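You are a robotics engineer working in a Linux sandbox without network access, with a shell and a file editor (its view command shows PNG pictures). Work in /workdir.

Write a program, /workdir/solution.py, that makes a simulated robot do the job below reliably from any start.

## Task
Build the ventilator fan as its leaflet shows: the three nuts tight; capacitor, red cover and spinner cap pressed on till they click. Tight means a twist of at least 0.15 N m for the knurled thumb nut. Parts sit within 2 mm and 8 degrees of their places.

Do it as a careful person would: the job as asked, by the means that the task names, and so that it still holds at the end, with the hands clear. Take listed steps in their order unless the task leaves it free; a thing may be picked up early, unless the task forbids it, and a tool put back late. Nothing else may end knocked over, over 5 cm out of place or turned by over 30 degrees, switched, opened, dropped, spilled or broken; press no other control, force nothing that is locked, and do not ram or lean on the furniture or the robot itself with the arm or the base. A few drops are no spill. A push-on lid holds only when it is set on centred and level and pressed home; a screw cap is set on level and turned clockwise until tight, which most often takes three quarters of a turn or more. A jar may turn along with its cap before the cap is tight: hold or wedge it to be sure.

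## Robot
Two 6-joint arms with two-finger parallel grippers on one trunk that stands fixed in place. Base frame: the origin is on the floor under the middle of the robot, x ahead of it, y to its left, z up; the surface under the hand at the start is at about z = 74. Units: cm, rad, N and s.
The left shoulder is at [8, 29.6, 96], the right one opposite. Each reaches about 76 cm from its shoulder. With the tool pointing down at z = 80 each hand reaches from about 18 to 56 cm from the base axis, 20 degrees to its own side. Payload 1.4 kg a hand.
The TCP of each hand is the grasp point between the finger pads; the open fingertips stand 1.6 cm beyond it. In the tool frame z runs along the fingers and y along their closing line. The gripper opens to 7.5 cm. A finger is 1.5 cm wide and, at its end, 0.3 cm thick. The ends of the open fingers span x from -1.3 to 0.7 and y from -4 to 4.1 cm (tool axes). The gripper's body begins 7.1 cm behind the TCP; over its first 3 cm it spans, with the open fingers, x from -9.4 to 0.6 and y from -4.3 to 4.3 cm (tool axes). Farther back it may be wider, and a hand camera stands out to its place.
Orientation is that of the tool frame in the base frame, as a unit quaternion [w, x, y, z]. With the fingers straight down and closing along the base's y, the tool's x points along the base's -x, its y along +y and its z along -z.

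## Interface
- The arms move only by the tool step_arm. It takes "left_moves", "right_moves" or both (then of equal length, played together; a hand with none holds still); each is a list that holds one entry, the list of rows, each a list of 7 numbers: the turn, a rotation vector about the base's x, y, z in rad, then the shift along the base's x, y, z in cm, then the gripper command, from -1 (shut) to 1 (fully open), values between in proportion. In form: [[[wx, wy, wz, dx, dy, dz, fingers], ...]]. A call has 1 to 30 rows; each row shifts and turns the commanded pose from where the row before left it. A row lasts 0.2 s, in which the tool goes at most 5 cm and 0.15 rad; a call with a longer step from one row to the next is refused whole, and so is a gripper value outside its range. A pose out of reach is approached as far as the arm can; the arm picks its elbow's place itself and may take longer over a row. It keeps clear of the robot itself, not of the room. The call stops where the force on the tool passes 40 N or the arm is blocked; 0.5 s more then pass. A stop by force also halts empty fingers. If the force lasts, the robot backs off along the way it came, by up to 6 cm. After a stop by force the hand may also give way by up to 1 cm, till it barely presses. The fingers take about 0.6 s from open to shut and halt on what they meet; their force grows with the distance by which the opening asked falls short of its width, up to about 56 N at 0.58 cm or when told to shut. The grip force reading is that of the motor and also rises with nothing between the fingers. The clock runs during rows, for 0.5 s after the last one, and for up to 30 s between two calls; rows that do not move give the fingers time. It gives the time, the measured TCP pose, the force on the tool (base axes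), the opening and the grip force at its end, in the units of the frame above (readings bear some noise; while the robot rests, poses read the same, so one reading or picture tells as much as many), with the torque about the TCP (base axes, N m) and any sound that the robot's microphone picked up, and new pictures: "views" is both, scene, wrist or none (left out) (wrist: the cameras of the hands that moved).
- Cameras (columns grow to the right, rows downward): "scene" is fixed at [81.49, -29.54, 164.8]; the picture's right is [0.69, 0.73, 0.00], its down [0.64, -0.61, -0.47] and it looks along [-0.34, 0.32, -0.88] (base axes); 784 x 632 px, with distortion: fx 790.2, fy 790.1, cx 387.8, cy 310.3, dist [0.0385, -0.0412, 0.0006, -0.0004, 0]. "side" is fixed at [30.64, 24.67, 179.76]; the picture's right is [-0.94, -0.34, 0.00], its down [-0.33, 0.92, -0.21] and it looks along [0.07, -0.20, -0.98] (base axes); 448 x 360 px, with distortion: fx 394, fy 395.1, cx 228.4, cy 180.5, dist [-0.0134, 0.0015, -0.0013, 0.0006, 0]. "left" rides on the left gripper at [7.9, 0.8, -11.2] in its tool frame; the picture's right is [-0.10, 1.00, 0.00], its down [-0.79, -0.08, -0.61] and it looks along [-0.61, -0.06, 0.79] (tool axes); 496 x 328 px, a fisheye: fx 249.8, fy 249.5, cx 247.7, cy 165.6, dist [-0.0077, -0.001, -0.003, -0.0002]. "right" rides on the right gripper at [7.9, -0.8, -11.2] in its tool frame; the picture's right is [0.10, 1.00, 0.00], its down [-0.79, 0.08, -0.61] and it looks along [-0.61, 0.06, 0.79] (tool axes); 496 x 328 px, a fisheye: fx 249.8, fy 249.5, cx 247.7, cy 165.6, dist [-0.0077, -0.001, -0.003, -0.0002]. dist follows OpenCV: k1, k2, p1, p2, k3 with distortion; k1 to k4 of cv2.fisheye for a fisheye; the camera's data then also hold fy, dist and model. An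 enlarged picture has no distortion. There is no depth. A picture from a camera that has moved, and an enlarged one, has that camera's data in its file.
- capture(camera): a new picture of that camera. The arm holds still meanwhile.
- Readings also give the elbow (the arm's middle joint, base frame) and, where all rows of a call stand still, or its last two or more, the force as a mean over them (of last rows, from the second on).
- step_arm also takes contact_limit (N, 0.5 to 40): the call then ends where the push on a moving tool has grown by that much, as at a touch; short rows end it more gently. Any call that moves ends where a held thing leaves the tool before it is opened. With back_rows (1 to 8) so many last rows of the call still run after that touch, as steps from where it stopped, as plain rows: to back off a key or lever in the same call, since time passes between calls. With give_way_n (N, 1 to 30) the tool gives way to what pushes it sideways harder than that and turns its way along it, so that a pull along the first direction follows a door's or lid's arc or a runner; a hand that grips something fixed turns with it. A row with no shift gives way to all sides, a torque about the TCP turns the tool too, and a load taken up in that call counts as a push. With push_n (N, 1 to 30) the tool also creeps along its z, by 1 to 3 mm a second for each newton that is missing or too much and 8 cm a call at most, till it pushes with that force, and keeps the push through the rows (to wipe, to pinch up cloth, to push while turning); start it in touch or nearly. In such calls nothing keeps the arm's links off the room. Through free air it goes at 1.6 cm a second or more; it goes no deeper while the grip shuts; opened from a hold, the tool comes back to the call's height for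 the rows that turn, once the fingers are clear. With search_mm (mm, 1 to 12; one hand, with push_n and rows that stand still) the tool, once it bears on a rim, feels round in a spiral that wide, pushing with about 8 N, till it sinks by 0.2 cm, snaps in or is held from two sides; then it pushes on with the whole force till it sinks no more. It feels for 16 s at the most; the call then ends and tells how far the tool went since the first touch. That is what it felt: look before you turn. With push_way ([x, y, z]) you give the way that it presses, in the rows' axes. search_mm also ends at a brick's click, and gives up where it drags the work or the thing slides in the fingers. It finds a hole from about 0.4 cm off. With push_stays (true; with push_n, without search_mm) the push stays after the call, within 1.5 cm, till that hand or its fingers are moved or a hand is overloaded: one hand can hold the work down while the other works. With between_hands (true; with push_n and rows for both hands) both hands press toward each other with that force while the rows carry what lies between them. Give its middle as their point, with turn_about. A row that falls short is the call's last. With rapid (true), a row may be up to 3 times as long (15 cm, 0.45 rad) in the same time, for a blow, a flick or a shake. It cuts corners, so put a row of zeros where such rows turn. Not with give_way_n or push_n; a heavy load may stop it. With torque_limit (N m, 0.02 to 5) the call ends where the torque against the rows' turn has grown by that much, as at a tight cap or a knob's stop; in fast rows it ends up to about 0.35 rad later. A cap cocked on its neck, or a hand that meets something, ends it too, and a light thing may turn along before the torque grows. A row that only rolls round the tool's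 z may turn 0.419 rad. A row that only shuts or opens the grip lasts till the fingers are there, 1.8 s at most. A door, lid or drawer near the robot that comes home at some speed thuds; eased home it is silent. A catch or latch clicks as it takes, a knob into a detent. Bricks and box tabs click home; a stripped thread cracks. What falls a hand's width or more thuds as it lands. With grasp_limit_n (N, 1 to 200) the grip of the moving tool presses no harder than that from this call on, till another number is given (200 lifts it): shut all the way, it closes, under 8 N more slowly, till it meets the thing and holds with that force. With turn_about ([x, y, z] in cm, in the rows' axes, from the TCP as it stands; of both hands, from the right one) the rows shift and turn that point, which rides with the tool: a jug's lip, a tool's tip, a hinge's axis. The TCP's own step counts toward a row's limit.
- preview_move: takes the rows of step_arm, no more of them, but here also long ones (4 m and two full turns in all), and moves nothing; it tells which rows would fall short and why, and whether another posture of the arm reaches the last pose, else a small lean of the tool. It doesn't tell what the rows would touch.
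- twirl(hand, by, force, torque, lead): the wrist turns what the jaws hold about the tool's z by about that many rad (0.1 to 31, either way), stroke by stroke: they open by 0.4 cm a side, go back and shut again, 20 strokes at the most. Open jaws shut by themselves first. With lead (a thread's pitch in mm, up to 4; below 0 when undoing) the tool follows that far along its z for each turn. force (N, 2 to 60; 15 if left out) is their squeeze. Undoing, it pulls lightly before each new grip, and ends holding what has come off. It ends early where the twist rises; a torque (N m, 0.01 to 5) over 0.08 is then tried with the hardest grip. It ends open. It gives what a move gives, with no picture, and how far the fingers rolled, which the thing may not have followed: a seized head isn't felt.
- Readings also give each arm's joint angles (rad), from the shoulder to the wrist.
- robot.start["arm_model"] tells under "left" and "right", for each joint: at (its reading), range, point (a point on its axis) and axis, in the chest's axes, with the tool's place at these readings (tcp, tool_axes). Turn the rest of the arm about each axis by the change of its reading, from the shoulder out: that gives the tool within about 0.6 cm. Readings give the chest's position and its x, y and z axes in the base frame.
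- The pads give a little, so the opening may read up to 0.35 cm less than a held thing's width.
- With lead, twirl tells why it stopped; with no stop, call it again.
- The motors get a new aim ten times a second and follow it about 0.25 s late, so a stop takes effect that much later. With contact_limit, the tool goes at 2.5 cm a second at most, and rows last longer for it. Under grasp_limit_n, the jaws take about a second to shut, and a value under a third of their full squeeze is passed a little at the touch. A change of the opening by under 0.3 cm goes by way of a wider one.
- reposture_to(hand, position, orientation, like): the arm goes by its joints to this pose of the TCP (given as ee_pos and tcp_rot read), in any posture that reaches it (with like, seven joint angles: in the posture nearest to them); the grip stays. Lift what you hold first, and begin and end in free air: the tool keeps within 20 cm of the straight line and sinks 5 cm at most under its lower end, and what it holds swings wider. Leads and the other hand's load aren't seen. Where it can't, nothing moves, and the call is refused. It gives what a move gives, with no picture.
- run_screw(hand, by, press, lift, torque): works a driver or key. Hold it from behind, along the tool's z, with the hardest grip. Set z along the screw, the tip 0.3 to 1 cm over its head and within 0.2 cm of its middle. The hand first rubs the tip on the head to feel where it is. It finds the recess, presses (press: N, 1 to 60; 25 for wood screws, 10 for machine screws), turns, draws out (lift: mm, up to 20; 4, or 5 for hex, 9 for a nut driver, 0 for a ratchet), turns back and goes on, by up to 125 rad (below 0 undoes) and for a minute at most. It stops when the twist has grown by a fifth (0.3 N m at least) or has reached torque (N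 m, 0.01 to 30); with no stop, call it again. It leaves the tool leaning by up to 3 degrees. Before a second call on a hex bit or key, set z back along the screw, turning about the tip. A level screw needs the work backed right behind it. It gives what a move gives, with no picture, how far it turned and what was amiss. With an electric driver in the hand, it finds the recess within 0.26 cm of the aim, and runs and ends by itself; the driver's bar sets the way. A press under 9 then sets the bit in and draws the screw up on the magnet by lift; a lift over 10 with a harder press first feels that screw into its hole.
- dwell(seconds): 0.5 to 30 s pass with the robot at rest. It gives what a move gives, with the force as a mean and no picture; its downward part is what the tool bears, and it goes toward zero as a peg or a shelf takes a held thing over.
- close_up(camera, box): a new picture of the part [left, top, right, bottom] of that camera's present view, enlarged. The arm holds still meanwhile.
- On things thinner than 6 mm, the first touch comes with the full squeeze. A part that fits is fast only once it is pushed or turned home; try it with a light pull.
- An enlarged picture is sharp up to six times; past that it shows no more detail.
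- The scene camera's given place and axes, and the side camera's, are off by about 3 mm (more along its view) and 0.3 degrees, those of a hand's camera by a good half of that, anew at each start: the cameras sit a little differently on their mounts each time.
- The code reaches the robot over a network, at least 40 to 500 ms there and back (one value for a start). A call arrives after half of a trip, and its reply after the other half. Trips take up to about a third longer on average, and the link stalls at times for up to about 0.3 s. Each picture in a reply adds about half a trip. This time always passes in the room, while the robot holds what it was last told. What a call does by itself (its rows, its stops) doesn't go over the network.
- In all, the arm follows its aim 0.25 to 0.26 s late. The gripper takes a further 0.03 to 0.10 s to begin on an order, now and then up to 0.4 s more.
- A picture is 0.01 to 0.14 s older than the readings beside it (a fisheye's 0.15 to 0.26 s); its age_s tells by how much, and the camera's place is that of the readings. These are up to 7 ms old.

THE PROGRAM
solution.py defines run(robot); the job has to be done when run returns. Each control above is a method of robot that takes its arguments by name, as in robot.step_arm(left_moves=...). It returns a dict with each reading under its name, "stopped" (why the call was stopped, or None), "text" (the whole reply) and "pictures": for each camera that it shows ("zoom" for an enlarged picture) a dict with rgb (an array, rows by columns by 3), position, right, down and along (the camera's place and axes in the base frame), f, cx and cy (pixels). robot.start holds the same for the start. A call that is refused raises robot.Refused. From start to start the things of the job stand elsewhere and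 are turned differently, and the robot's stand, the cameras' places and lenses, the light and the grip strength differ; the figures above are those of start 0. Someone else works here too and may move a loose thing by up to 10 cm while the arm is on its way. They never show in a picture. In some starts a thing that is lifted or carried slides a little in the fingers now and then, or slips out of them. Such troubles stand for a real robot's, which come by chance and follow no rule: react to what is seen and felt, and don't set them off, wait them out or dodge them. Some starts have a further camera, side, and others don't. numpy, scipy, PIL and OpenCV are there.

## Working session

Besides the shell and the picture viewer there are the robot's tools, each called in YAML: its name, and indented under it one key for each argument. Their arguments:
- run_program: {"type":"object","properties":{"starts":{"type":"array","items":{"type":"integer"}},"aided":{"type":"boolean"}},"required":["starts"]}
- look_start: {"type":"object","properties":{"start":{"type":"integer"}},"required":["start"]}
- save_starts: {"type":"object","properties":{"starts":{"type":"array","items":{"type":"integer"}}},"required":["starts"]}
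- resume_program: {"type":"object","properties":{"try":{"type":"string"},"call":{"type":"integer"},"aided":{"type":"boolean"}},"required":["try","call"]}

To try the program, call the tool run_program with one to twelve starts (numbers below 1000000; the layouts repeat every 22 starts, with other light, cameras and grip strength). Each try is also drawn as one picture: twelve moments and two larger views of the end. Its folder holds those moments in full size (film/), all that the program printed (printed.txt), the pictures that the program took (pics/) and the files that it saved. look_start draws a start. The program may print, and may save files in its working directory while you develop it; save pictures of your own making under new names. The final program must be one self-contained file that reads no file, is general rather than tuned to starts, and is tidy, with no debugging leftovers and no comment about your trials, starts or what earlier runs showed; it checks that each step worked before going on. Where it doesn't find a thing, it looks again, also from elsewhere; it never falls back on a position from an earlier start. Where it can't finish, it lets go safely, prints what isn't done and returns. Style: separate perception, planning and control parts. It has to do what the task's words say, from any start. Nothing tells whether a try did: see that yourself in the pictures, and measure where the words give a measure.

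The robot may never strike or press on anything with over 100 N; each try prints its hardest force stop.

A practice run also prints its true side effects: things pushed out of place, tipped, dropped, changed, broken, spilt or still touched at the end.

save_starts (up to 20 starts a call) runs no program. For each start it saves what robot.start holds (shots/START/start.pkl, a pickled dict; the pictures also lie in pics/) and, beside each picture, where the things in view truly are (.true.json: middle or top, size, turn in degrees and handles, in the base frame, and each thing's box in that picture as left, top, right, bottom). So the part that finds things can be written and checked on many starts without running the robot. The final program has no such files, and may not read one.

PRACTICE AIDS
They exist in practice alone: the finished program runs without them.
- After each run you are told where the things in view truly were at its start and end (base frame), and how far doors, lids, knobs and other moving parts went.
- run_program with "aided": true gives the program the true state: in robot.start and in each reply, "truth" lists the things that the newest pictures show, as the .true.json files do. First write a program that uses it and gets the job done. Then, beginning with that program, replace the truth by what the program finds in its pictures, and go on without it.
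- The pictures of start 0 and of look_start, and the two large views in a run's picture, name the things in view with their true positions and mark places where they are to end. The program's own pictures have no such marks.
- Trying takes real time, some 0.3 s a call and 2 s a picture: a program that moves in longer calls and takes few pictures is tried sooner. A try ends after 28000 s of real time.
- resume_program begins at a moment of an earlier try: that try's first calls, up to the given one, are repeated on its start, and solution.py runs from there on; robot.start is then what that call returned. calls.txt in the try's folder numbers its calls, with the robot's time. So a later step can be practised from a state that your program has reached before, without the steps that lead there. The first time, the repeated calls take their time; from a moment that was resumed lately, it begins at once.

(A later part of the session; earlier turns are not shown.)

run_program:
  starts: [307,303,301,288,306,287,289,296,297,298,299,304]

```text
start 307: the program ran to its end; ended at 1421 s after 969 calls; force stops 0; side effects: none; picture: runs/020_start307/film.png
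truly, at the start (base frame, cm): ventilator frame middle [44.9, -25.6, 77.3], turned -134.0 degrees; long distance tube middle [51.5, -16.4, 76.0], turned -21.0 degrees; long distance tube middle [63.8, -20.1, 77.2], turned 174.0 degrees; long distance tube middle [43.4, -47.2, 76.0], turned 57.0 degrees; red-sealed bearing middle [47.2, -1.2, 74.4], turned 12.0 degrees; red-sealed bearing middle [68.8, -28.0, 74.4], turned -175.0 degrees; small wound stator middle [46.9, -41.9, 75.9], turned -64.0 degrees; cage rotor middle [73.3, -16.8, 80.2], turned -56.0 degrees; nylon spacer middle [33.5, -16.9, 74.5], turned 111.0 degrees; three-eared end shield middle [30.9, -57.8, 75.4], turned -120.0 degrees; shaft collar middle [61.9, -27.8, 74.4], turned -77.0 degrees; fan propeller middle [56.6, -35.8, 75.1], turned -135.0 degrees; porcelain fuse carrier middle [61.8, 5.4, 75.0], turned -89.0 degrees; knurled thumb nut middle [63.1, -7.5, 75.9], turned 17.0 degrees; knurled thumb nut middle [73.5, -24.8, 74.7], turned 168.0 degrees; knurled thumb nut middle [45.1, -9.5, 74.7], turned -132.0 degrees
truly, at the end (base frame, cm): ventilator frame middle [35.6, -1.0, 77.3], turned -114.0 degrees; long distance tube middle [36.0, -5.8, 77.4], turned -14.0 degrees; long distance tube middle [39.4, 1.8, 77.4], turned -67.0 degrees; long distance tube middle [31.2, 0.9, 77.4], turned 64.0 degrees; red-sealed bearing middle [35.6, -1.1, 75.6], turned 119.0 degrees; red-sealed bearing middle [35.5, -1.0, 80.0], turned -101.0 degrees; small wound stator middle [35.6, -1.1, 77.5], turned -9.0 degrees; cage rotor middle [35.6, -1.0, 80.2], turned -14.0 degrees; nylon spacer middle [35.6, -1.1, 79.1], turned 126.0 degrees; three-eared end shield middle [35.6, -2.1, 79.6], turned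 6.0 degrees; shaft collar middle [35.5, -1.0, 81.8], turned -29.0 degrees; fan propeller middle [35.3, -1.0, 83.4], turned 173.0 degrees; porcelain fuse carrier middle [28.4, -4.2, 76.1], turned -114.0 degrees; knurled thumb nut middle [36.1, -5.8, 80.5], turned -2.0 degrees; knurled thumb nut middle [39.5, 1.8, 80.5], turned 159.0 degrees; knurled thumb nut middle [31.2, 0.9, 80.5], turned -138.0 degrees
The fan is built.

start 303: the program ran to its end; ended at 1823 s after 1095 calls; force stops 0; side effects: none; picture: runs/020_start303/film.png
truly, at the start (base frame, cm): ventilator frame middle [49.3, -8.0, 77.3], turned -90.0 degrees; long distance tube middle [36.5, 11.9, 76.0], turned -81.0 degrees; long distance tube middle [40.9, 5.9, 76.0], turned -119.0 degrees; long distance tube middle [37.1, -7.6, 76.0], turned 70.0 degrees; red-sealed bearing middle [55.1, 13.3, 75.6], turned -166.0 degrees; red-sealed bearing middle [46.8, 24.3, 75.1], turned 101.0 degrees; small wound stator middle [28.1, -16.8, 75.9], turned -85.0 degrees; cage rotor middle [60.1, 30.4, 79.0], turned 168.0 degrees; nylon spacer middle [40.9, 8.8, 75.7], turned 5.0 degrees; three-eared end shield middle [57.0, -26.8, 75.4], turned -92.0 degrees; shaft collar middle [62.4, 4.1, 74.4], turned -25.0 degrees; fan propeller middle [65.3, -5.3, 75.1], turned -90.0 degrees; porcelain fuse carrier middle [61.1, 25.2, 75.0], turned -37.0 degrees; knurled thumb nut middle [47.0, 4.9, 74.7], turned -41.0 degrees; knurled thumb nut middle [52.2, 8.5, 75.9], turned -10.0 degrees; knurled thumb nut middle [38.4, 24.3, 75.0], turned 7.0 degrees
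truly, at the end (base frame, cm): ventilator frame middle [32.6, -0.5, 77.3], turned -30.0 degrees; long distance tube middle [37.5, -0.5, 77.4], turned -61.0 degrees; long distance tube middle [30.2, 3.6, 77.4], turned -90.0 degrees; long distance tube middle [30.3, -4.7, 77.4], turned 80.0 degrees; red-sealed bearing middle [32.7, -0.5, 75.6], turned -108.0 degrees; red-sealed bearing middle [32.7, -0.5, 80.0], turned -37.0 degrees; small wound stator middle [32.7, -0.5, 77.5], turned -85.0 degrees; cage rotor middle [32.7, -0.5, 80.2], turned 118.0 degrees; nylon spacer middle [32.7, -0.5, 79.1], turned -27.0 degrees; three-eared end shield middle [32.1, 0.5, 79.6], turned -150.0 degrees; shaft collar middle [32.6, -0.5, 81.8], turned -43.0 degrees; fan propeller middle [32.8, -0.7, 83.4], turned -64.0 degrees; porcelain fuse carrier middle [35.1, -7.8, 76.1], turned 150.0 degrees; knurled thumb nut middle [30.2, -4.6, 80.5], turned -71.0 degrees; knurled thumb nut middle [37.4, -0.5, 80.5], turned -113.0 degrees; knurled thumb nut middle [30.2, 3.7, 80.5], turned -62.0 degrees
Setback: the red cover is not where it was.
Setback: no good grip on the spinner cap.
Setback: no good grip on the spinner cap.
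Setback: no way to take the spinner cap.
Setback: no way to take the spinner cap.
Setback: no way to take the spinner cap.
Setback: no way to take the spinner cap.
Setback: no way to take the spinner cap.
Setback: no way to take the spinner cap.
Setback: no way to take the spinner cap.
Setback: no good grip on the spinner cap.
Not done: spinner cap.

start 301: the program ran to its end; ended at 1549 s after 950 calls; force stops 0; side effects: none; picture: runs/020_start301/film.png
truly, at the start (base frame, cm): ventilator frame middle [49.3, -8.0, 77.3], turned -90.0 degrees; long distance tube middle [45.1, 20.2, 77.2], turned -13.0 degrees; long distance tube middle [61.2, 23.5, 77.2], turned -97.0 degrees; long distance tube middle [42.0, 4.1, 76.0], turned -83.0 degrees; red-sealed bearing middle [45.6, 6.0, 74.4], turned 51.0 degrees; red-sealed bearing middle [52.5, 4.3, 74.4], turned 77.0 degrees; small wound stator middle [34.5, -17.9, 75.9], turned 120.0 degrees; cage rotor middle [35.3, 7.6, 79.0], turned 105.0 degrees; nylon spacer middle [28.0, 11.7, 74.5], turned -45.0 degrees; three-eared end shield middle [62.3, -23.9, 75.4], turned -100.0 degrees; shaft collar middle [56.9, 30.0, 74.4], turned 2.0 degrees; fan propeller middle [64.6, -3.2, 75.1], turned -91.0 degrees; porcelain fuse carrier middle [55.0, 25.3, 74.6], turned -76.0 degrees; knurled thumb nut middle [69.4, 21.6, 74.7], turned 163.0 degrees; knurled thumb nut middle [51.5, 14.6, 75.9], turned 111.0 degrees; knurled thumb nut middle [34.2, -6.9, 74.7], turned -142.0 degrees
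truly, at the end (base frame, cm): ventilator frame middle [34.2, -4.8, 77.3], turned -110.0 degrees; long distance tube middle [35.1, -9.5, 77.4], turned 5.0 degrees; long distance tube middle [37.8, -1.7, 77.4], turned -78.0 degrees; long distance tube middle [29.7, -3.2, 77.4], turned -83.0 degrees; red-sealed bearing middle [34.2, -4.8, 80.0], turned 88.0 degrees; red-sealed bearing middle [34.2, -4.8, 75.6], turned -73.0 degrees; small wound stator middle [34.1, -4.8, 77.5], turned 131.0 degrees; cage rotor middle [34.2, -4.8, 80.2], turned 94.0 degrees; nylon spacer middle [34.2, -4.8, 79.1], turned -75.0 degrees; three-eared end shield middle [33.1, -4.5, 79.6], turned -110.0 degrees; shaft collar middle [34.2, -4.8, 81.8], turned 32.0 degrees; fan propeller middle [34.3, -5.0, 83.4], turned -74.0 degrees; porcelain fuse carrier middle [27.3, -8.5, 76.1], turned -109.0 degrees; knurled thumb nut middle [37.8, -1.7, 80.5], turned 94.0 degrees; knurled thumb nut middle [35.1, -9.5, 80.5], turned 136.0 degrees; knurled thumb nut middle [29.7, -3.2, 80.5], turned -163.0 degrees
The fan is built.

start 288: the program ran to its end; ended at 1930 s after 1082 calls; force stops 0; side effects: none; picture: runs/020_start288/film.png
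truly, at the start (base frame, cm): ventilator frame middle [49.3, -3.0, 77.3], turned -90.0 degrees; long distance tube middle [59.7, 15.8, 77.2], turned -170.0 degrees; long distance tube middle [56.6, 10.9, 76.0], turned 125.0 degrees; long distance tube middle [37.7, 3.4, 76.0], turned -55.0 degrees; red-sealed bearing middle [31.6, -1.0, 74.4], turned -130.0 degrees; red-sealed bearing middle [31.5, 5.9, 74.4], turned -71.0 degrees; small wound stator middle [38.3, -31.7, 75.9], turned -7.0 degrees; cage rotor middle [49.6, 32.6, 79.0], turned 19.0 degrees; nylon spacer middle [71.8, 31.3, 74.5], turned -111.0 degrees; three-eared end shield middle [50.0, -23.0, 75.4], turned 97.0 degrees; shaft collar middle [61.5, 31.4, 74.4], turned -27.0 degrees; fan propeller middle [64.4, -3.7, 75.1], turned -4.0 degrees; porcelain fuse carrier middle [37.7, 24.5, 75.0], turned -124.0 degrees; knurled thumb nut middle [43.0, 16.1, 75.9], turned 26.0 degrees; knurled thumb nut middle [54.9, 34.9, 74.7], turned -27.0 degrees; knurled thumb nut middle [43.4, 30.5, 74.7], turned -144.0 degrees
truly, at the end (base frame, cm): ventilator frame middle [32.8, -4.8, 77.3], turned -30.0 degrees; long distance tube middle [30.4, -0.7, 77.4], turned 62.0 degrees; long distance tube middle [37.6, -4.8, 77.4], turned 36.0 degrees; long distance tube middle [30.4, -9.0, 77.4], turned -46.0 degrees; red-sealed bearing middle [32.8, -4.8, 80.0], turned -130.0 degrees; red-sealed bearing middle [32.8, -4.8, 75.6], turned -83.0 degrees; small wound stator middle [32.8, -4.8, 77.5], turned 34.0 degrees; cage rotor middle [32.8, -4.8, 80.2], turned -31.0 degrees; three-eared end shield middle [33.8, -4.8, 79.6], turned 90.0 degrees; shaft collar middle [32.8, -4.8, 81.8], turned -67.0 degrees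; fan propeller middle [33.1, -4.8, 83.4], turned 10.0 degrees; porcelain fuse carrier middle [35.2, -12.2, 76.1], turned 150.0 degrees; knurled thumb nut middle [30.4, -0.7, 80.5], turned -49.0 degrees; knurled thumb nut middle [30.4, -9.0, 80.5], turned -175.0 degrees; knurled thumb nut middle [37.6, -4.8, 80.5], turned 112.0 degrees; spinner cap middle [32.8, -4.8, 85.5], turned -173.0 degrees
Setback: the bearing is not where it was.
Setback: no good grip on the tube.
Setback: the tube is not where it was.
Setback: the tube is not where it was.
Setback: the end shield slipped out of the fingers.
The fan is built.

start 306: the program ran to its end; ended at 1723 s after 1095 calls; force stops 0; side effects: none; picture: runs/020_start306/film.png
truly, at the start (base frame, cm): ventilator frame middle [37.3, 5.8, 77.3], turned 91.0 degrees; long distance tube middle [32.2, 26.7, 76.0], turned 57.0 degrees; long distance tube middle [68.4, 22.5, 76.0], turned -4.0 degrees; long distance tube middle [48.2, 40.6, 76.0], turned 94.0 degrees; red-sealed bearing middle [74.0, 29.2, 74.4], turned 129.0 degrees; red-sealed bearing middle [34.7, 35.3, 74.4], turned 2.0 degrees; small wound stator middle [39.3, -10.0, 75.9], turned -67.0 degrees; cage rotor middle [33.5, 20.5, 79.0], turned -64.0 degrees; nylon spacer middle [35.5, 29.9, 74.5], turned -1.0 degrees; three-eared end shield middle [31.0, -23.1, 75.4], turned -114.0 degrees; shaft collar middle [42.8, 39.7, 74.4], turned 63.0 degrees; fan propeller middle [59.7, -18.1, 75.1], turned -86.0 degrees; porcelain fuse carrier middle [55.7, 10.1, 75.0], turned -55.0 degrees; knurled thumb nut middle [62.5, 30.0, 75.9], turned -109.0 degrees; knurled thumb nut middle [51.7, 39.3, 74.7], turned 175.0 degrees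; knurled thumb nut middle [55.3, 27.0, 75.9], turned -131.0 degrees
truly, at the end (base frame, cm): ventilator frame middle [33.7, 7.4, 77.3], turned 89.0 degrees; long distance tube middle [38.6, 7.3, 77.4], turned 56.0 degrees; long distance tube middle [31.3, 3.3, 77.4], turned -65.0 degrees; long distance tube middle [31.4, 11.6, 77.4], turned 33.0 degrees; red-sealed bearing middle [33.8, 7.4, 80.0], turned 157.0 degrees; red-sealed bearing middle [33.8, 7.4, 75.6], turned -58.0 degrees; small wound stator middle [33.8, 7.4, 77.5], turned -68.0 degrees; cage rotor middle [33.8, 7.4, 80.2], turned -88.0 degrees; nylon spacer middle [33.8, 7.4, 79.1], turned -42.0 degrees; three-eared end shield middle [33.2, 6.5, 79.6], turned -31.0 degrees; shaft collar middle [33.7, 7.4, 81.8], turned 1.0 degrees; fan propeller middle [33.9, 7.6, 83.4], turned 54.0 degrees; porcelain fuse carrier middle [39.0, 13.1, 76.1], turned -91.0 degrees; knurled thumb nut middle [31.3, 3.3, 80.5], turned -167.0 degrees; knurled thumb nut middle [38.5, 7.3, 80.5], turned 92.0 degrees; knurled thumb nut middle [31.4, 11.6, 80.5], turned -77.0 degrees
Setback: the fuse carrier is not where it was.
Setback: no good grip on the bearing.
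Setback: the frame is not where it was.
The fan is built.

start 287: the program ran to its end; ended at 1510 s after 912 calls; force stops 0; side effects: none; picture: runs/020_start287/film.png
truly, at the start (base frame, cm): ventilator frame middle [47.8, -17.6, 77.3], turned 90.0 degrees; long distance tube middle [55.6, 15.3, 77.2], turned 163.0 degrees; long distance tube middle [45.7, 0.5, 76.0], turned 123.0 degrees; long distance tube middle [59.2, 15.4, 77.2], turned -178.0 degrees; red-sealed bearing middle [69.3, 10.7, 74.4], turned 154.0 degrees; red-sealed bearing middle [47.1, 26.6, 75.2], turned 16.0 degrees; small wound stator middle [44.2, -33.1, 75.9], turned -91.0 degrees; cage rotor middle [39.2, 28.0, 79.0], turned -114.0 degrees; nylon spacer middle [43.5, -6.3, 74.5], turned 64.0 degrees; three-eared end shield middle [57.9, -37.3, 75.4], turned 147.0 degrees; shaft collar middle [49.6, 0.9, 74.4], turned -39.0 degrees; fan propeller middle [63.5, -0.2, 75.1], turned -90.0 degrees; porcelain fuse carrier middle [36.5, 15.8, 75.0], turned -173.0 degrees; knurled thumb nut middle [51.7, -3.5, 74.7], turned -175.0 degrees; knurled thumb nut middle [54.2, 4.6, 74.7], turned 139.0 degrees; knurled thumb nut middle [34.9, 2.7, 74.7], turned 112.0 degrees
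truly, at the end (base frame, cm): ventilator frame middle [33.2, -0.3, 77.3], turned 90.0 degrees; long distance tube middle [30.8, 3.8, 77.4], turned -127.0 degrees; long distance tube middle [38.1, -0.3, 77.4], turned -158.0 degrees; long distance tube middle [30.9, -4.6, 77.4], turned 92.0 degrees; red-sealed bearing middle [33.3, -0.3, 75.6], turned 112.0 degrees; small wound stator middle [33.3, -0.4, 77.5], turned -70.0 degrees; cage rotor middle [33.3, -0.3, 80.2], turned -155.0 degrees; nylon spacer middle [33.3, -0.3, 79.1], turned 74.0 degrees; three-eared end shield middle [32.8, -1.3, 79.6], turned -30.0 degrees; shaft collar middle [33.3, -0.3, 81.8], turned 91.0 degrees; fan propeller middle [33.4, -0.5, 83.4], turned -64.0 degrees; porcelain fuse carrier middle [38.4, 5.5, 76.1], turned 90.0 degrees; knurled thumb nut middle [30.8, 3.8, 80.5], turned 59.0 degrees; knurled thumb nut middle [30.9, -4.5, 80.5], turned -98.0 degrees; knurled thumb nut middle [38.0, -0.3, 80.5], turned 80.0 degrees; spinner cap middle [33.3, -0.3, 85.5], turned 38.0 degrees
The fan is built.

start 289: the program ran to its end; ended at 1004 s after 546 calls; force stops 0; side effects: none; picture: runs/020_start289/film.png
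truly, at the start (base frame, cm): ventilator frame middle [49.7, -12.4, 77.3], turned 90.0 degrees; long distance tube middle [43.6, 0.5, 76.0], turned -127.0 degrees; long distance tube middle [45.8, 37.8, 74.6], turned 157.0 degrees; long distance tube middle [61.5, -21.7, 76.0], turned 167.0 degrees; red-sealed bearing middle [47.1, 8.5, 75.6], turned 116.0 degrees; red-sealed bearing middle [50.9, 2.5, 74.4], turned -55.0 degrees; small wound stator middle [29.0, -14.2, 75.9], turned -23.0 degrees; cage rotor middle [61.4, 31.5, 75.6], turned 4.0 degrees; nylon spacer middle [61.0, -16.5, 74.5], turned 8.0 degrees; three-eared end shield middle [60.6, -30.5, 75.4], turned -77.0 degrees; shaft collar middle [64.4, 4.6, 74.4], turned 22.0 degrees; fan propeller middle [65.3, -5.2, 75.1], turned -90.0 degrees; porcelain fuse carrier middle [38.9, 14.7, 76.2], turned -49.0 degrees; knurled thumb nut middle [36.0, 2.3, 74.7], turned 58.0 degrees; knurled thumb nut middle [68.8, 11.9, 74.7], turned 67.0 degrees; knurled thumb nut middle [55.1, 29.2, 74.7], turned 171.0 degrees
truly, at the end (base frame, cm): ventilator frame middle [32.8, -0.7, 77.3], turned 70.0 degrees; long distance tube middle [37.3, -2.4, 77.4], turned -168.0 degrees; long distance tube middle [41.9, 41.4, 74.6], turned 150.0 degrees; long distance tube middle [32.0, 4.0, 77.4], turned -122.0 degrees; red-sealed bearing middle [47.1, 8.5, 75.6], turned 116.0 degrees; red-sealed bearing middle [50.9, 2.5, 74.4], turned -55.0 degrees; small wound stator middle [29.0, -14.2, 75.9], turned -23.0 degrees; cage rotor middle [61.4, 31.5, 75.6], turned 4.0 degrees; nylon spacer middle [61.0, -16.5, 74.5], turned 8.0 degrees; three-eared end shield middle [60.6, -30.5, 75.4], turned -77.0 degrees; shaft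 collar middle [64.4, 4.6, 74.4], turned 22.0 degrees; fan propeller middle [65.3, -5.2, 75.1], turned -90.0 degrees; porcelain fuse carrier middle [39.7, 3.0, 76.1], turned -110.0 degrees; knurled thumb nut middle [34.7, -21.9, 74.7], turned 29.0 degrees; knurled thumb nut middle [68.8, 11.9, 74.7], turned 67.0 degrees; knurled thumb nut middle [55.1, 29.2, 74.7], turned 171.0 degrees
Setback: the tube is not where it was.
Setback: the tube is not where it was.
Setback: the tube is not where it was.
Setback: no way to take the tube.
Setback: no way to take the tube.
Setback: no way to take the tube.
Setback: no way to take the tube.
Setback: no way to take the tube.
Setback: no way to take the tube.
Setback: no way to take the tube.
Not done: tube, bearing, stator, rotor, nylon spacer, bearing, end shield, nut, nut, nut, collar, propeller, spinner cap.

start 296: the program ran to its end; ended at 1534 s after 953 calls; force stops 0; side effects: none; picture: runs/020_start296/film.png
truly, at the start (base frame, cm): ventilator frame middle [46.6, 0.2, 77.3], turned -23.0 degrees; long distance tube middle [36.0, 29.4, 76.0], turned -146.0 degrees; long distance tube middle [62.5, 30.1, 76.0], turned 170.0 degrees; long distance tube middle [60.5, 35.4, 76.0], turned -151.0 degrees; red-sealed bearing middle [30.6, 13.3, 74.4], turned -112.0 degrees; red-sealed bearing middle [69.8, 11.6, 74.4], turned 160.0 degrees; small wound stator middle [37.5, -17.4, 75.9], turned -121.0 degrees; cage rotor middle [50.6, 27.4, 80.2], turned 156.0 degrees; nylon spacer middle [54.1, 40.1, 74.5], turned -94.0 degrees; three-eared end shield middle [53.4, -23.4, 75.4], turned -9.0 degrees; shaft collar middle [39.4, 13.5, 75.6], turned -87.0 degrees; fan propeller middle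 [65.0, 1.5, 75.1], turned -90.0 degrees; porcelain fuse carrier middle [54.9, 31.4, 75.2], turned -73.0 degrees; knurled thumb nut middle [40.3, 28.5, 75.9], turned -156.0 degrees; knurled thumb nut middle [47.9, 33.4, 74.7], turned 177.0 degrees; knurled thumb nut middle [37.0, 22.5, 74.7], turned 86.0 degrees
truly, at the end (base frame, cm): ventilator frame middle [33.2, -0.3, 77.3], turned -23.0 degrees; long distance tube middle [31.3, -4.7, 77.4], turned 121.0 degrees; long distance tube middle [30.2, 3.6, 77.4], turned 77.0 degrees; long distance tube middle [37.9, 0.3, 77.4], turned -174.0 degrees; red-sealed bearing middle [33.2, -0.3, 75.6], turned -124.0 degrees; red-sealed bearing middle [33.2, -0.2, 80.0], turned 136.0 degrees; small wound stator middle [33.2, -0.2, 77.5], turned -104.0 degrees; cage rotor middle [33.2, -0.3, 80.2], turned 114.0 degrees; nylon spacer middle [33.2, -0.3, 79.1], turned -128.0 degrees; three-eared end shield middle [32.7, -1.3, 79.6], turned -23.0 degrees; shaft collar middle [33.1, -0.3, 81.8], turned -109.0 degrees; fan propeller middle [33.3, -0.5, 83.4], turned -57.0 degrees; porcelain fuse carrier middle [36.5, -7.3, 76.1], turned 157.0 degrees; knurled thumb nut middle [30.2, 3.5, 80.5], turned 117.0 degrees; knurled thumb nut middle [31.3, -4.7, 80.5], turned 32.0 degrees; knurled thumb nut middle [37.9, 0.3, 80.5], turned 48.0 degrees
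The fan is built.

start 297: the program ran to its end; ended at 1536 s after 893 calls; force stops 0; side effects: none; picture: runs/020_start297/film.png
truly, at the start (base frame, cm): ventilator frame middle [49.3, -8.0, 77.3], turned -90.0 degrees; long distance tube middle [65.5, 18.2, 77.2], turned -106.0 degrees; long distance tube middle [53.0, 6.0, 76.0], turned -170.0 degrees; long distance tube middle [46.3, 30.6, 76.0], turned 157.0 degrees; red-sealed bearing middle [50.7, 21.4, 75.6], turned 28.0 degrees; red-sealed bearing middle [33.9, -6.1, 74.4], turned 67.0 degrees; small wound stator middle [35.7, -22.2, 75.9], turned 146.0 degrees; cage rotor middle [32.1, 12.2, 79.0], turned 90.0 degrees; nylon spacer middle [32.4, 8.0, 74.5], turned 99.0 degrees; three-eared end shield middle [54.5, -35.3, 75.4], turned 145.0 degrees; shaft collar middle [41.3, 3.4, 74.4], turned -33.0 degrees; fan propeller middle [65.3, -5.0, 75.1], turned -89.0 degrees; porcelain fuse carrier middle [68.3, 10.0, 74.6], turned 81.0 degrees; knurled thumb nut middle [64.9, 4.0, 74.7], turned -153.0 degrees; knurled thumb nut middle [34.5, 26.7, 74.7], turned -1.0 degrees; knurled thumb nut middle [60.4, 27.2, 74.7], turned 52.0 degrees
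truly, at the end (base frame, cm): ventilator frame middle [33.3, -3.4, 77.3], turned -30.0 degrees; long distance tube middle [30.9, 0.8, 77.4], turned -156.0 degrees; long distance tube middle [38.2, -3.4, 77.4], turned 80.0 degrees; long distance tube middle [30.9, -7.5, 77.4], turned 47.0 degrees; red-sealed bearing middle [33.3, -3.4, 80.0], turned -9.0 degrees; red-sealed bearing middle [33.3, -3.4, 75.6], turned 77.0 degrees; small wound stator middle [33.3, -3.4, 77.5], turned 165.0 degrees; cage rotor middle [33.3, -3.4, 80.2], turned 80.0 degrees; nylon spacer middle [33.3, -3.4, 79.1], turned 69.0 degrees; three-eared end shield middle [32.8, -2.4, 79.6], turned -150.0 degrees; shaft collar middle [33.3, -3.4, 81.8], turned -82.0 degrees; fan propeller middle [33.5, -3.6, 83.4], turned -64.0 degrees; porcelain fuse carrier middle [35.7, -10.7, 76.1], turned 150.0 degrees; knurled thumb nut middle [30.9, 0.8, 80.5], turned 140.0 degrees; knurled thumb nut middle [30.9, -7.5, 80.5], turned -81.0 degrees; knurled thumb nut middle [38.1, -3.4, 80.5], turned -143.0 degrees
Setback: the bearing is not where it was.
The fan is built.

start 298: the program ran to its end; ended at 1650 s after 917 calls; force stops 0; side effects: none; picture: runs/020_start298/film.png
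truly, at the start (base frame, cm): ventilator frame middle [49.2, -0.9, 77.3], turned -179.0 degrees; long distance tube middle [33.5, 18.1, 76.0], turned -19.0 degrees; long distance tube middle [52.6, 22.5, 77.2], turned 140.0 degrees; long distance tube middle [36.1, 30.3, 76.0], turned -97.0 degrees; red-sealed bearing middle [27.9, 22.7, 74.4], turned 67.0 degrees; red-sealed bearing middle [36.8, 35.0, 74.4], turned -8.0 degrees; small wound stator middle [28.6, 1.2, 75.9], turned 102.0 degrees; cage rotor middle [44.6, 40.7, 79.0], turned -69.0 degrees; nylon spacer middle [53.6, 42.6, 74.5], turned 6.0 degrees; three-eared end shield middle [58.1, -21.3, 75.4], turned -5.0 degrees; shaft collar middle [62.9, 18.8, 75.6], turned 102.0 degrees; fan propeller middle [65.3, 4.8, 75.1], turned -90.0 degrees; porcelain fuse carrier middle [68.9, 16.1, 75.0], turned 19.0 degrees; knurled thumb nut middle [53.4, 10.2, 74.7], turned 162.0 degrees; knurled thumb nut middle [31.8, 10.7, 74.7], turned 104.0 degrees; knurled thumb nut middle [45.5, 15.6, 74.7], turned -118.0 degrees
truly, at the end (base frame, cm): ventilator frame middle [35.3, -0.6, 77.3], turned -180.0 degrees; long distance tube middle [31.1, -3.0, 77.4], turned 22.0 degrees; long distance tube middle [39.4, -3.0, 77.4], turned 119.0 degrees; long distance tube middle [35.2, 4.2, 77.4], turned -168.0 degrees; red-sealed bearing middle [35.3, -0.6, 75.6], turned 47.0 degrees; red-sealed bearing middle [35.3, -0.6, 80.0], turned -57.0 degrees; small wound stator middle [35.2, -0.6, 77.5], turned 133.0 degrees; cage rotor middle [35.2, -0.6, 80.2], turned -138.0 degrees; three-eared end shield middle [36.2, -1.1, 79.6], turned 61.0 degrees; shaft collar middle [35.2, -0.6, 81.8], turned 63.0 degrees; fan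 propeller middle [35.3, -0.8, 83.4], turned -83.0 degrees; porcelain fuse carrier middle [29.4, 4.5, 76.1], turned 0.0 degrees; knurled thumb nut middle [31.1, -3.0, 80.5], turned 89.0 degrees; knurled thumb nut middle [35.2, 4.2, 80.5], turned 132.0 degrees; knurled thumb nut middle [39.4, -3.0, 80.5], turned -92.0 degrees; spinner cap middle [35.2, -0.6, 85.5], turned -11.0 degrees
Setback: the end shield is not where it was.
The fan is built.

start 299: the program ran to its end; ended at 747 s after 514 calls; force stops 0; side effects: none; picture: runs/020_start299/film.png
truly, at the start (base frame, cm): ventilator frame middle [50.0, -6.6, 77.3], turned -89.0 degrees; long distance tube middle [38.4, 1.7, 76.0], turned -144.0 degrees; long distance tube middle [62.7, 29.6, 76.0], turned 5.0 degrees; long distance tube middle [42.7, 4.6, 76.0], turned -10.0 degrees; red-sealed bearing middle [33.1, 2.6, 74.4], turned -163.0 degrees; red-sealed bearing middle [72.9, 18.0, 74.4], turned -6.0 degrees; small wound stator middle [24.0, -16.0, 75.9], turned 83.0 degrees; cage rotor middle [38.0, -6.4, 79.0], turned 61.0 degrees; nylon spacer middle [62.6, 4.0, 74.5], turned 170.0 degrees; three-eared end shield middle [50.4, -36.2, 75.4], turned -155.0 degrees; shaft collar middle [24.2, -4.1, 74.4], turned 154.0 degrees; fan propeller middle [65.3, -5.3, 75.1], turned -90.0 degrees; porcelain fuse carrier middle [59.4, 21.2, 76.2], turned -167.0 degrees; knurled thumb nut middle [56.5, 7.8, 75.9], turned 97.0 degrees; knurled thumb nut middle [53.2, 26.6, 74.7], turned -64.0 degrees; knurled thumb nut middle [41.2, 15.3, 75.9], turned 79.0 degrees
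truly, at the end (base frame, cm): ventilator frame middle [30.4, 3.1, 78.7], turned -77.0 degrees; long distance tube middle [37.9, -22.9, 76.0], turned -174.0 degrees; long distance tube middle [62.7, 29.6, 76.0], turned 5.0 degrees; long distance tube middle [42.7, 4.6, 76.0], turned -10.0 degrees; red-sealed bearing middle [45.4, -24.4, 74.4], turned 152.0 degrees; red-sealed bearing middle [72.9, 18.0, 74.4], turned -6.0 degrees; small wound stator middle [24.0, -16.0, 75.9], turned 83.0 degrees; cage rotor middle [31.2, -5.2, 75.5], turned 77.0 degrees; nylon spacer middle [62.6, 4.0, 74.5], turned 170.0 degrees; three-eared end shield middle [50.4, -36.2, 75.4], turned -155.0 degrees; shaft collar middle [33.3, -14.0, 74.4], turned 94.0 degrees; fan propeller middle [65.3, -5.3, 75.1], turned -90.0 degrees; porcelain fuse carrier middle [59.4, 21.2, 76.2], turned -167.0 degrees; knurled thumb nut middle [56.5, 7.8, 75.9], turned 97.0 degrees; knurled thumb nut middle [53.2, 26.6, 74.7], turned -64.0 degrees; knurled thumb nut middle [41.2, 15.3, 75.9], turned 79.0 degrees
Setback: the frame is not where it was.
Setback: the frame is not where it was.
Setback: the frame is not where it was.
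Setback: the frame is not where it was.
Setback: the frame is not where it was.
Setback: the frame is not where it was.
Setback: the frame is not where it was.
Setback: the frame is not where it was.
Setback: the frame is not where it was.
Setback: the frame is not where it was.
Not done: capacitor, fuse carrier, red cover, tube, tube, tube, bearing, stator, rotor, nylon spacer, bearing, end shield, nut, nut, nut, collar, propeller, spinner cap.

start 304: the program ran to its end; ended at 1809 s after 1046 calls; force stops 2, the hardest at 45 N; side effects: none; picture: runs/020_start304/film.png
truly, at the start (base frame, cm): ventilator frame middle [47.6, -4.0, 77.3], turned -8.0 degrees; long distance tube middle [56.9, 5.2, 74.6], turned -2.0 degrees; long distance tube middle [64.2, -14.0, 76.0], turned -106.0 degrees; long distance tube middle [40.9, 26.5, 74.6], turned 180.0 degrees; red-sealed bearing middle [34.0, 6.8, 74.4], turned -166.0 degrees; red-sealed bearing middle [24.6, 4.8, 74.4], turned 157.0 degrees; small wound stator middle [33.6, -34.9, 75.9], turned -103.0 degrees; cage rotor middle [50.0, 28.3, 79.0], turned 99.0 degrees; nylon spacer middle [49.1, -16.5, 74.5], turned -121.0 degrees; three-eared end shield middle [51.7, -29.1, 75.4], turned 129.0 degrees; shaft collar middle [64.5, 19.9, 75.6], turned -2.0 degrees; fan propeller middle [65.3, -5.3, 75.1], turned -90.0 degrees; porcelain fuse carrier middle [42.1, 21.2, 76.2], turned 40.0 degrees; knurled thumb nut middle [60.7, 27.1, 74.7], turned 62.0 degrees; knurled thumb nut middle [52.3, 12.0, 75.9], turned 102.0 degrees; knurled thumb nut middle [53.7, 17.7, 75.9], turned 112.0 degrees
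truly, at the end (base frame, cm): ventilator frame middle [34.5, -3.6, 77.3], turned 13.0 degrees; long distance tube middle [29.9, -2.1, 77.4], turned 75.0 degrees; long distance tube middle [35.5, -8.2, 77.4], turned -34.0 degrees; long distance tube middle [38.0, -0.3, 77.4], turned -43.0 degrees; red-sealed bearing middle [34.5, -3.6, 80.0], turned 166.0 degrees; red-sealed bearing middle [34.5, -3.6, 75.6], turned 130.0 degrees; small wound stator middle [34.5, -3.6, 77.5], turned -60.0 degrees; cage rotor middle [34.5, -3.6, 80.2], turned 52.0 degrees; nylon spacer middle [34.5, -3.5, 79.1], turned -128.0 degrees; three-eared end shield middle [35.3, -2.8, 79.6], turned 133.0 degrees; shaft collar middle [34.5, -3.6, 81.8], turned -40.0 degrees; fan propeller middle [34.6, -3.8, 83.4], turned -81.0 degrees; porcelain fuse carrier middle [41.2, -7.4, 76.1], turned -167.0 degrees; knurled thumb nut middle [29.9, -2.2, 80.5], turned 131.0 degrees; knurled thumb nut middle [38.0, -0.3, 80.5], turned -170.0 degrees; knurled thumb nut middle [35.5, -8.3, 80.5], turned -66.0 degrees
Setback: the fingers missed the tube.
Setback: the fingers missed the tube.
The fan is built.
```

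```bash
cd /workdir && cat dev/tr.sh && dev/tr.sh 020_start299 0 260 170 | grep -v "^[0-9]* fit \(frame\|board\)" | head -90
```

```text
#!/bin/bash
# tr.sh run from to
awk -v a=$2 -v b=$3 '$1+0>=a && $1+0<=b && /^[0-9]/' /workdir/runs/$1/trace.txt | grep -vE "fit frame|find_frame False|recover $|  hover " | sed -E 's/^([0-9]+) [0-9]+ +/\1 /; s/ +/ /g; s/\[ /[/g' | cut -c1-${4:-150}
0 survey
12 fit leaflet s0.58 sh1.00 d [0.5 1.71 0. ] [0. 0. 0.4] chi0
12 room frame[50.1 -6.7 74. ] board[52.7 15.4 73.9] leaflet[73.1 -8. 74. ] propeller[65.4 -5.2 74. ] shield[50.8 -37.4 74. ] stator[24.1 -16.1 74. ]? cover[65.5 -18.8 73.
12 sweep [frame]
12 calibrate L
21 calibrate R
30 sweep [board,frame,capacitor,fuse carrier,red cover,tube,tube,tube,bearing,stator,rotor,nylon spacer,bearing,end shield,nut,nut,nut,collar,propeller,spinner cap]
30 reconsider stator[24.1 -16.1 74. ]
33 fit stator s0.37 sh1.00 d [0.03 0.02 -0.04] [0.1 -0.1 -0. ] chi0
33 search R [24.08 -16.15 75.9 ] 7.90 [stator] -> [stator[24. -16. 74.]]
35 fit stator s0.32 sh1.00 d [0.09 -0.16 -0.07] [0.2 -0. 0.1] chi1
37 fit stator s0.33 sh1.00 d [-0.02 0.09 -0.08] [0.1 -0. -0. ] chi0
37 search R [24.04 -15.96 75.87] 7.90 [stator] -> [stator[24.1 -16.2 74. ]]
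39 fit stator s0.38 sh1.00 d [0.05 0.14 -0.07] [0.1 -0. -0.1] chi1
41 fit stator s0.40 sh1.00 d [0.1 -0.01 -0.08] [0.1 0. 0. ] chi0
41 search R [24.14 -16.17 75.87] 7.90 [stator] -> [stator[24.2 -16. 74. ]]
41 reconsider cap[41.8 30.1 74. ]
46 fit spinner cap s0.63 sh1.00 d [0.02 -0. -0.02] [0. -0.1 -0. ] chi0
46 search L [41.85 30.11 75.01] 5.11 [spinner cap] -> [cap[41.9 30.1 74. ]]
46 reconsider rotor[38.1 -6.6 74. ]
50 fit rotor s0.36 sh1.00 d [-0. -0.01 0.01] [0. -0. 0.] chi0
50 search R [38.08 -6.56 79. ] 9.64 [rotor] -> [rotor[38. -6.4 74. ]]
52 fit rotor s0.42 sh1.00 d [0.12 -0.17 0. ] [0. 0.1 0. ] chi1
52 ROOM frame[50.1 -6.7 74. ] board[52.7 15.4 73.9] leaflet[73.1 -8. 74. ] propeller[65.4 -5.2 74. ] shield[50.8 -37.4 74. ] cover[65.5 -18.8 73.8] spacer[62.7 3.8 74. ] 
52 site_frame
52 take Errand R collar[24.2 -4.1 74. ] cost 0.3 tilt0 w1.8 o3.4
54 fit collar s0.60 sh1.00 d [0.17 0.37 0.06] [0.2 -0. -0. ] chi1
57 close_in 3 [-0.04 -0.1 -0.07] 0.4
60 fit collar s0.55 sh0.74 d [-0.01 0.03 0.11] [-0.9 0.3 -0. ] chi1
60 held w1.69 [0.03 0.04 -0.04 0.02 -0.01 -0. ]
60 put_down R [33.5 -14. 74. ]
62 fit collar s0.53 sh0.75 d [0.01 0. -0.03] [-0. 0.3 0. ] chi0
64 close_in 2 [0.04 -0.01 0.01] 0.2
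65 let_go R
68 fit collar s0.62 sh1.00 d [-0.12 0.05 -0.14] [0.1 0.1 -0. ] chi1
68 take Errand R tube[38.4 1.6 74. ] cost 0.4 tilt0 w1.2 o2.8
70 fit tube s0.41 sh1.00 d [0.11 0.2 0.03] [0.1 0.2 -0. ] chi0
76 close_in 6 [0.01 -0. -0.07] 0.4
79 fit tube s0.36 sh0.49 d [0.04 0.04 0.07] [-0.2 0.5 -0. ] chi0
79 held w1.06 [-0.05 -0.06 0. 0. -0.01 0.01]
79 put_down R [38. -23. 74.]
81 fit tube s0.42 sh0.49 d [-0. 0. -0.01] [0.1 0.1 0. ] chi0
83 close_in 2 [0.05 0.03 0.05] 0.5
84 let_go R
87 fit tube s0.33 sh1.00 d [-0.11 -0.11 -0.05] [-0.2 0.1 -0. ] chi0
87 take Errand R bearing[33.2 2.5 74. ] cost 0.5 tilt0 w2.4 o4.0
89 fit bearing s0.49 sh1.00 d [0.04 0.28 0.13] [-0. 0.1 -0. ] chi1
91 close_in 2 [0.18 0.07 0.01] 0.4
94 fit bearing s0.43 sh0.82 d [-0.02 -0.03 0.04] [0.9 -0.8 -0. ] chi0
94 held w2.24 [-0.06 -0.09 -0.04 -0.02 0.02 0. ]
94 put_down R [45.5 -24.5 74. ]
96 fit bearing s0.36 sh0.82 d [-0.02 -0. 0.02] [-0. -0. 0.] chi0
98 close_in 2 [0.15 0.07 0.1 ] 0.5
99 let_go R
102 fit bearing s0.48 sh1.00 d [-0.18 -0.15 -0.01] [-0.2 0.1 -0. ] chi1
102 take Siting R frame[50.1 -6.7 74. ] cost 0.4 tilt10 w6.7 o7.5
107 close_in 3 [-0.11 -0.04 -0.05] 0.4
112 held w6.67 [-0.12 0.08 0.06 -0. -0. 0.01]
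112 put_down R [31. 4. 74.]
121 close_in 7 [-0.19 0.23 -1.09] 6.2
122 let_go R
127 unload 5 F [-2.8, -9.0, 17.3]
131 fit
131 take Fitting L capacitor[33.8 17.1 74. ] cost 0.0 tilt0 w2.5 o4.1
134 fit capacitor s0.50 sh1.00 d [0.12 -0.04 0.14] [0.2 -0.3 -0. ] chi1
140 close_in 6 [-0.02 -0.06 0.09] 0.1
143 fit capacitor s0.47 sh0.78 d [0.08 0.06 0.03] [-0.3 0.2 -0. ] chi2
143 held w2.35 [-0.1 -0.08 -0.11 0. -0. -0. ]
143 set_in Fitting L capacitor[33.8 17.1 75.3] cost 0.0 tilt0 w2.5 o4.1
144 pass_gate 1.30 -0.00
145 fit capacitor s0.51 sh0.78 d [0.09 0.08 -0. ] [-0.2 -0.2 -0. ] chi1
147 SETBACK the frame is not where it was
148 put_down L [33.5 34. 74. ]
150 fit capacitor s0.47 sh0.79 d [0. 0.11 0.01] [0. -0. -0.] chi1
153 close_in 3 [-0.11 -0.08 -0.01] 0.3
154 let_go L
155 unload 1 F [1.1, 0.5, 1.4]
158 fit capacitor s0.53 sh1.00 d [0.06 0.06 0.07] [0.2 -0.3 -0. ] chi1
158 find_frame True
158 survey
170 room board[52.7 15.4 73.9] leaflet[73.1 -8. 74. ] propeller[65.4 -5.2 74. ] shield[50.8 -37.4 74. ] cover[65.5 -18.8 73.8] spacer[62.7 3.8 74. ] tube[42.8 4.5 74. ] n
170 sweep [frame]
170 fit
170 take Fitting L capacitor[33.5 34. 74. ] cost 1.0 tilt0 w2.5 o4.1
173 fit capacitor s0.53 sh1.00 d [-0.01 0.14 0. ] [0.3 -0.3 0. ] chi1
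181 close_in 7 [0.26 -0.04 0.14] 0.2
184 fit capacitor s0.50 sh0.76 d [-0.02 0.08 -0.01] [-0.6 -0. -0. ] chi2
184 held w2.39 [-0.26 0.02 -0.13 0.01 -0. -0. ]
184 set_in Fitting L capacitor[33.3 34.1 75.4] cost 0.4 tilt0 w2.5 o4.1
185 pass_gate 1.30 -0.00
```

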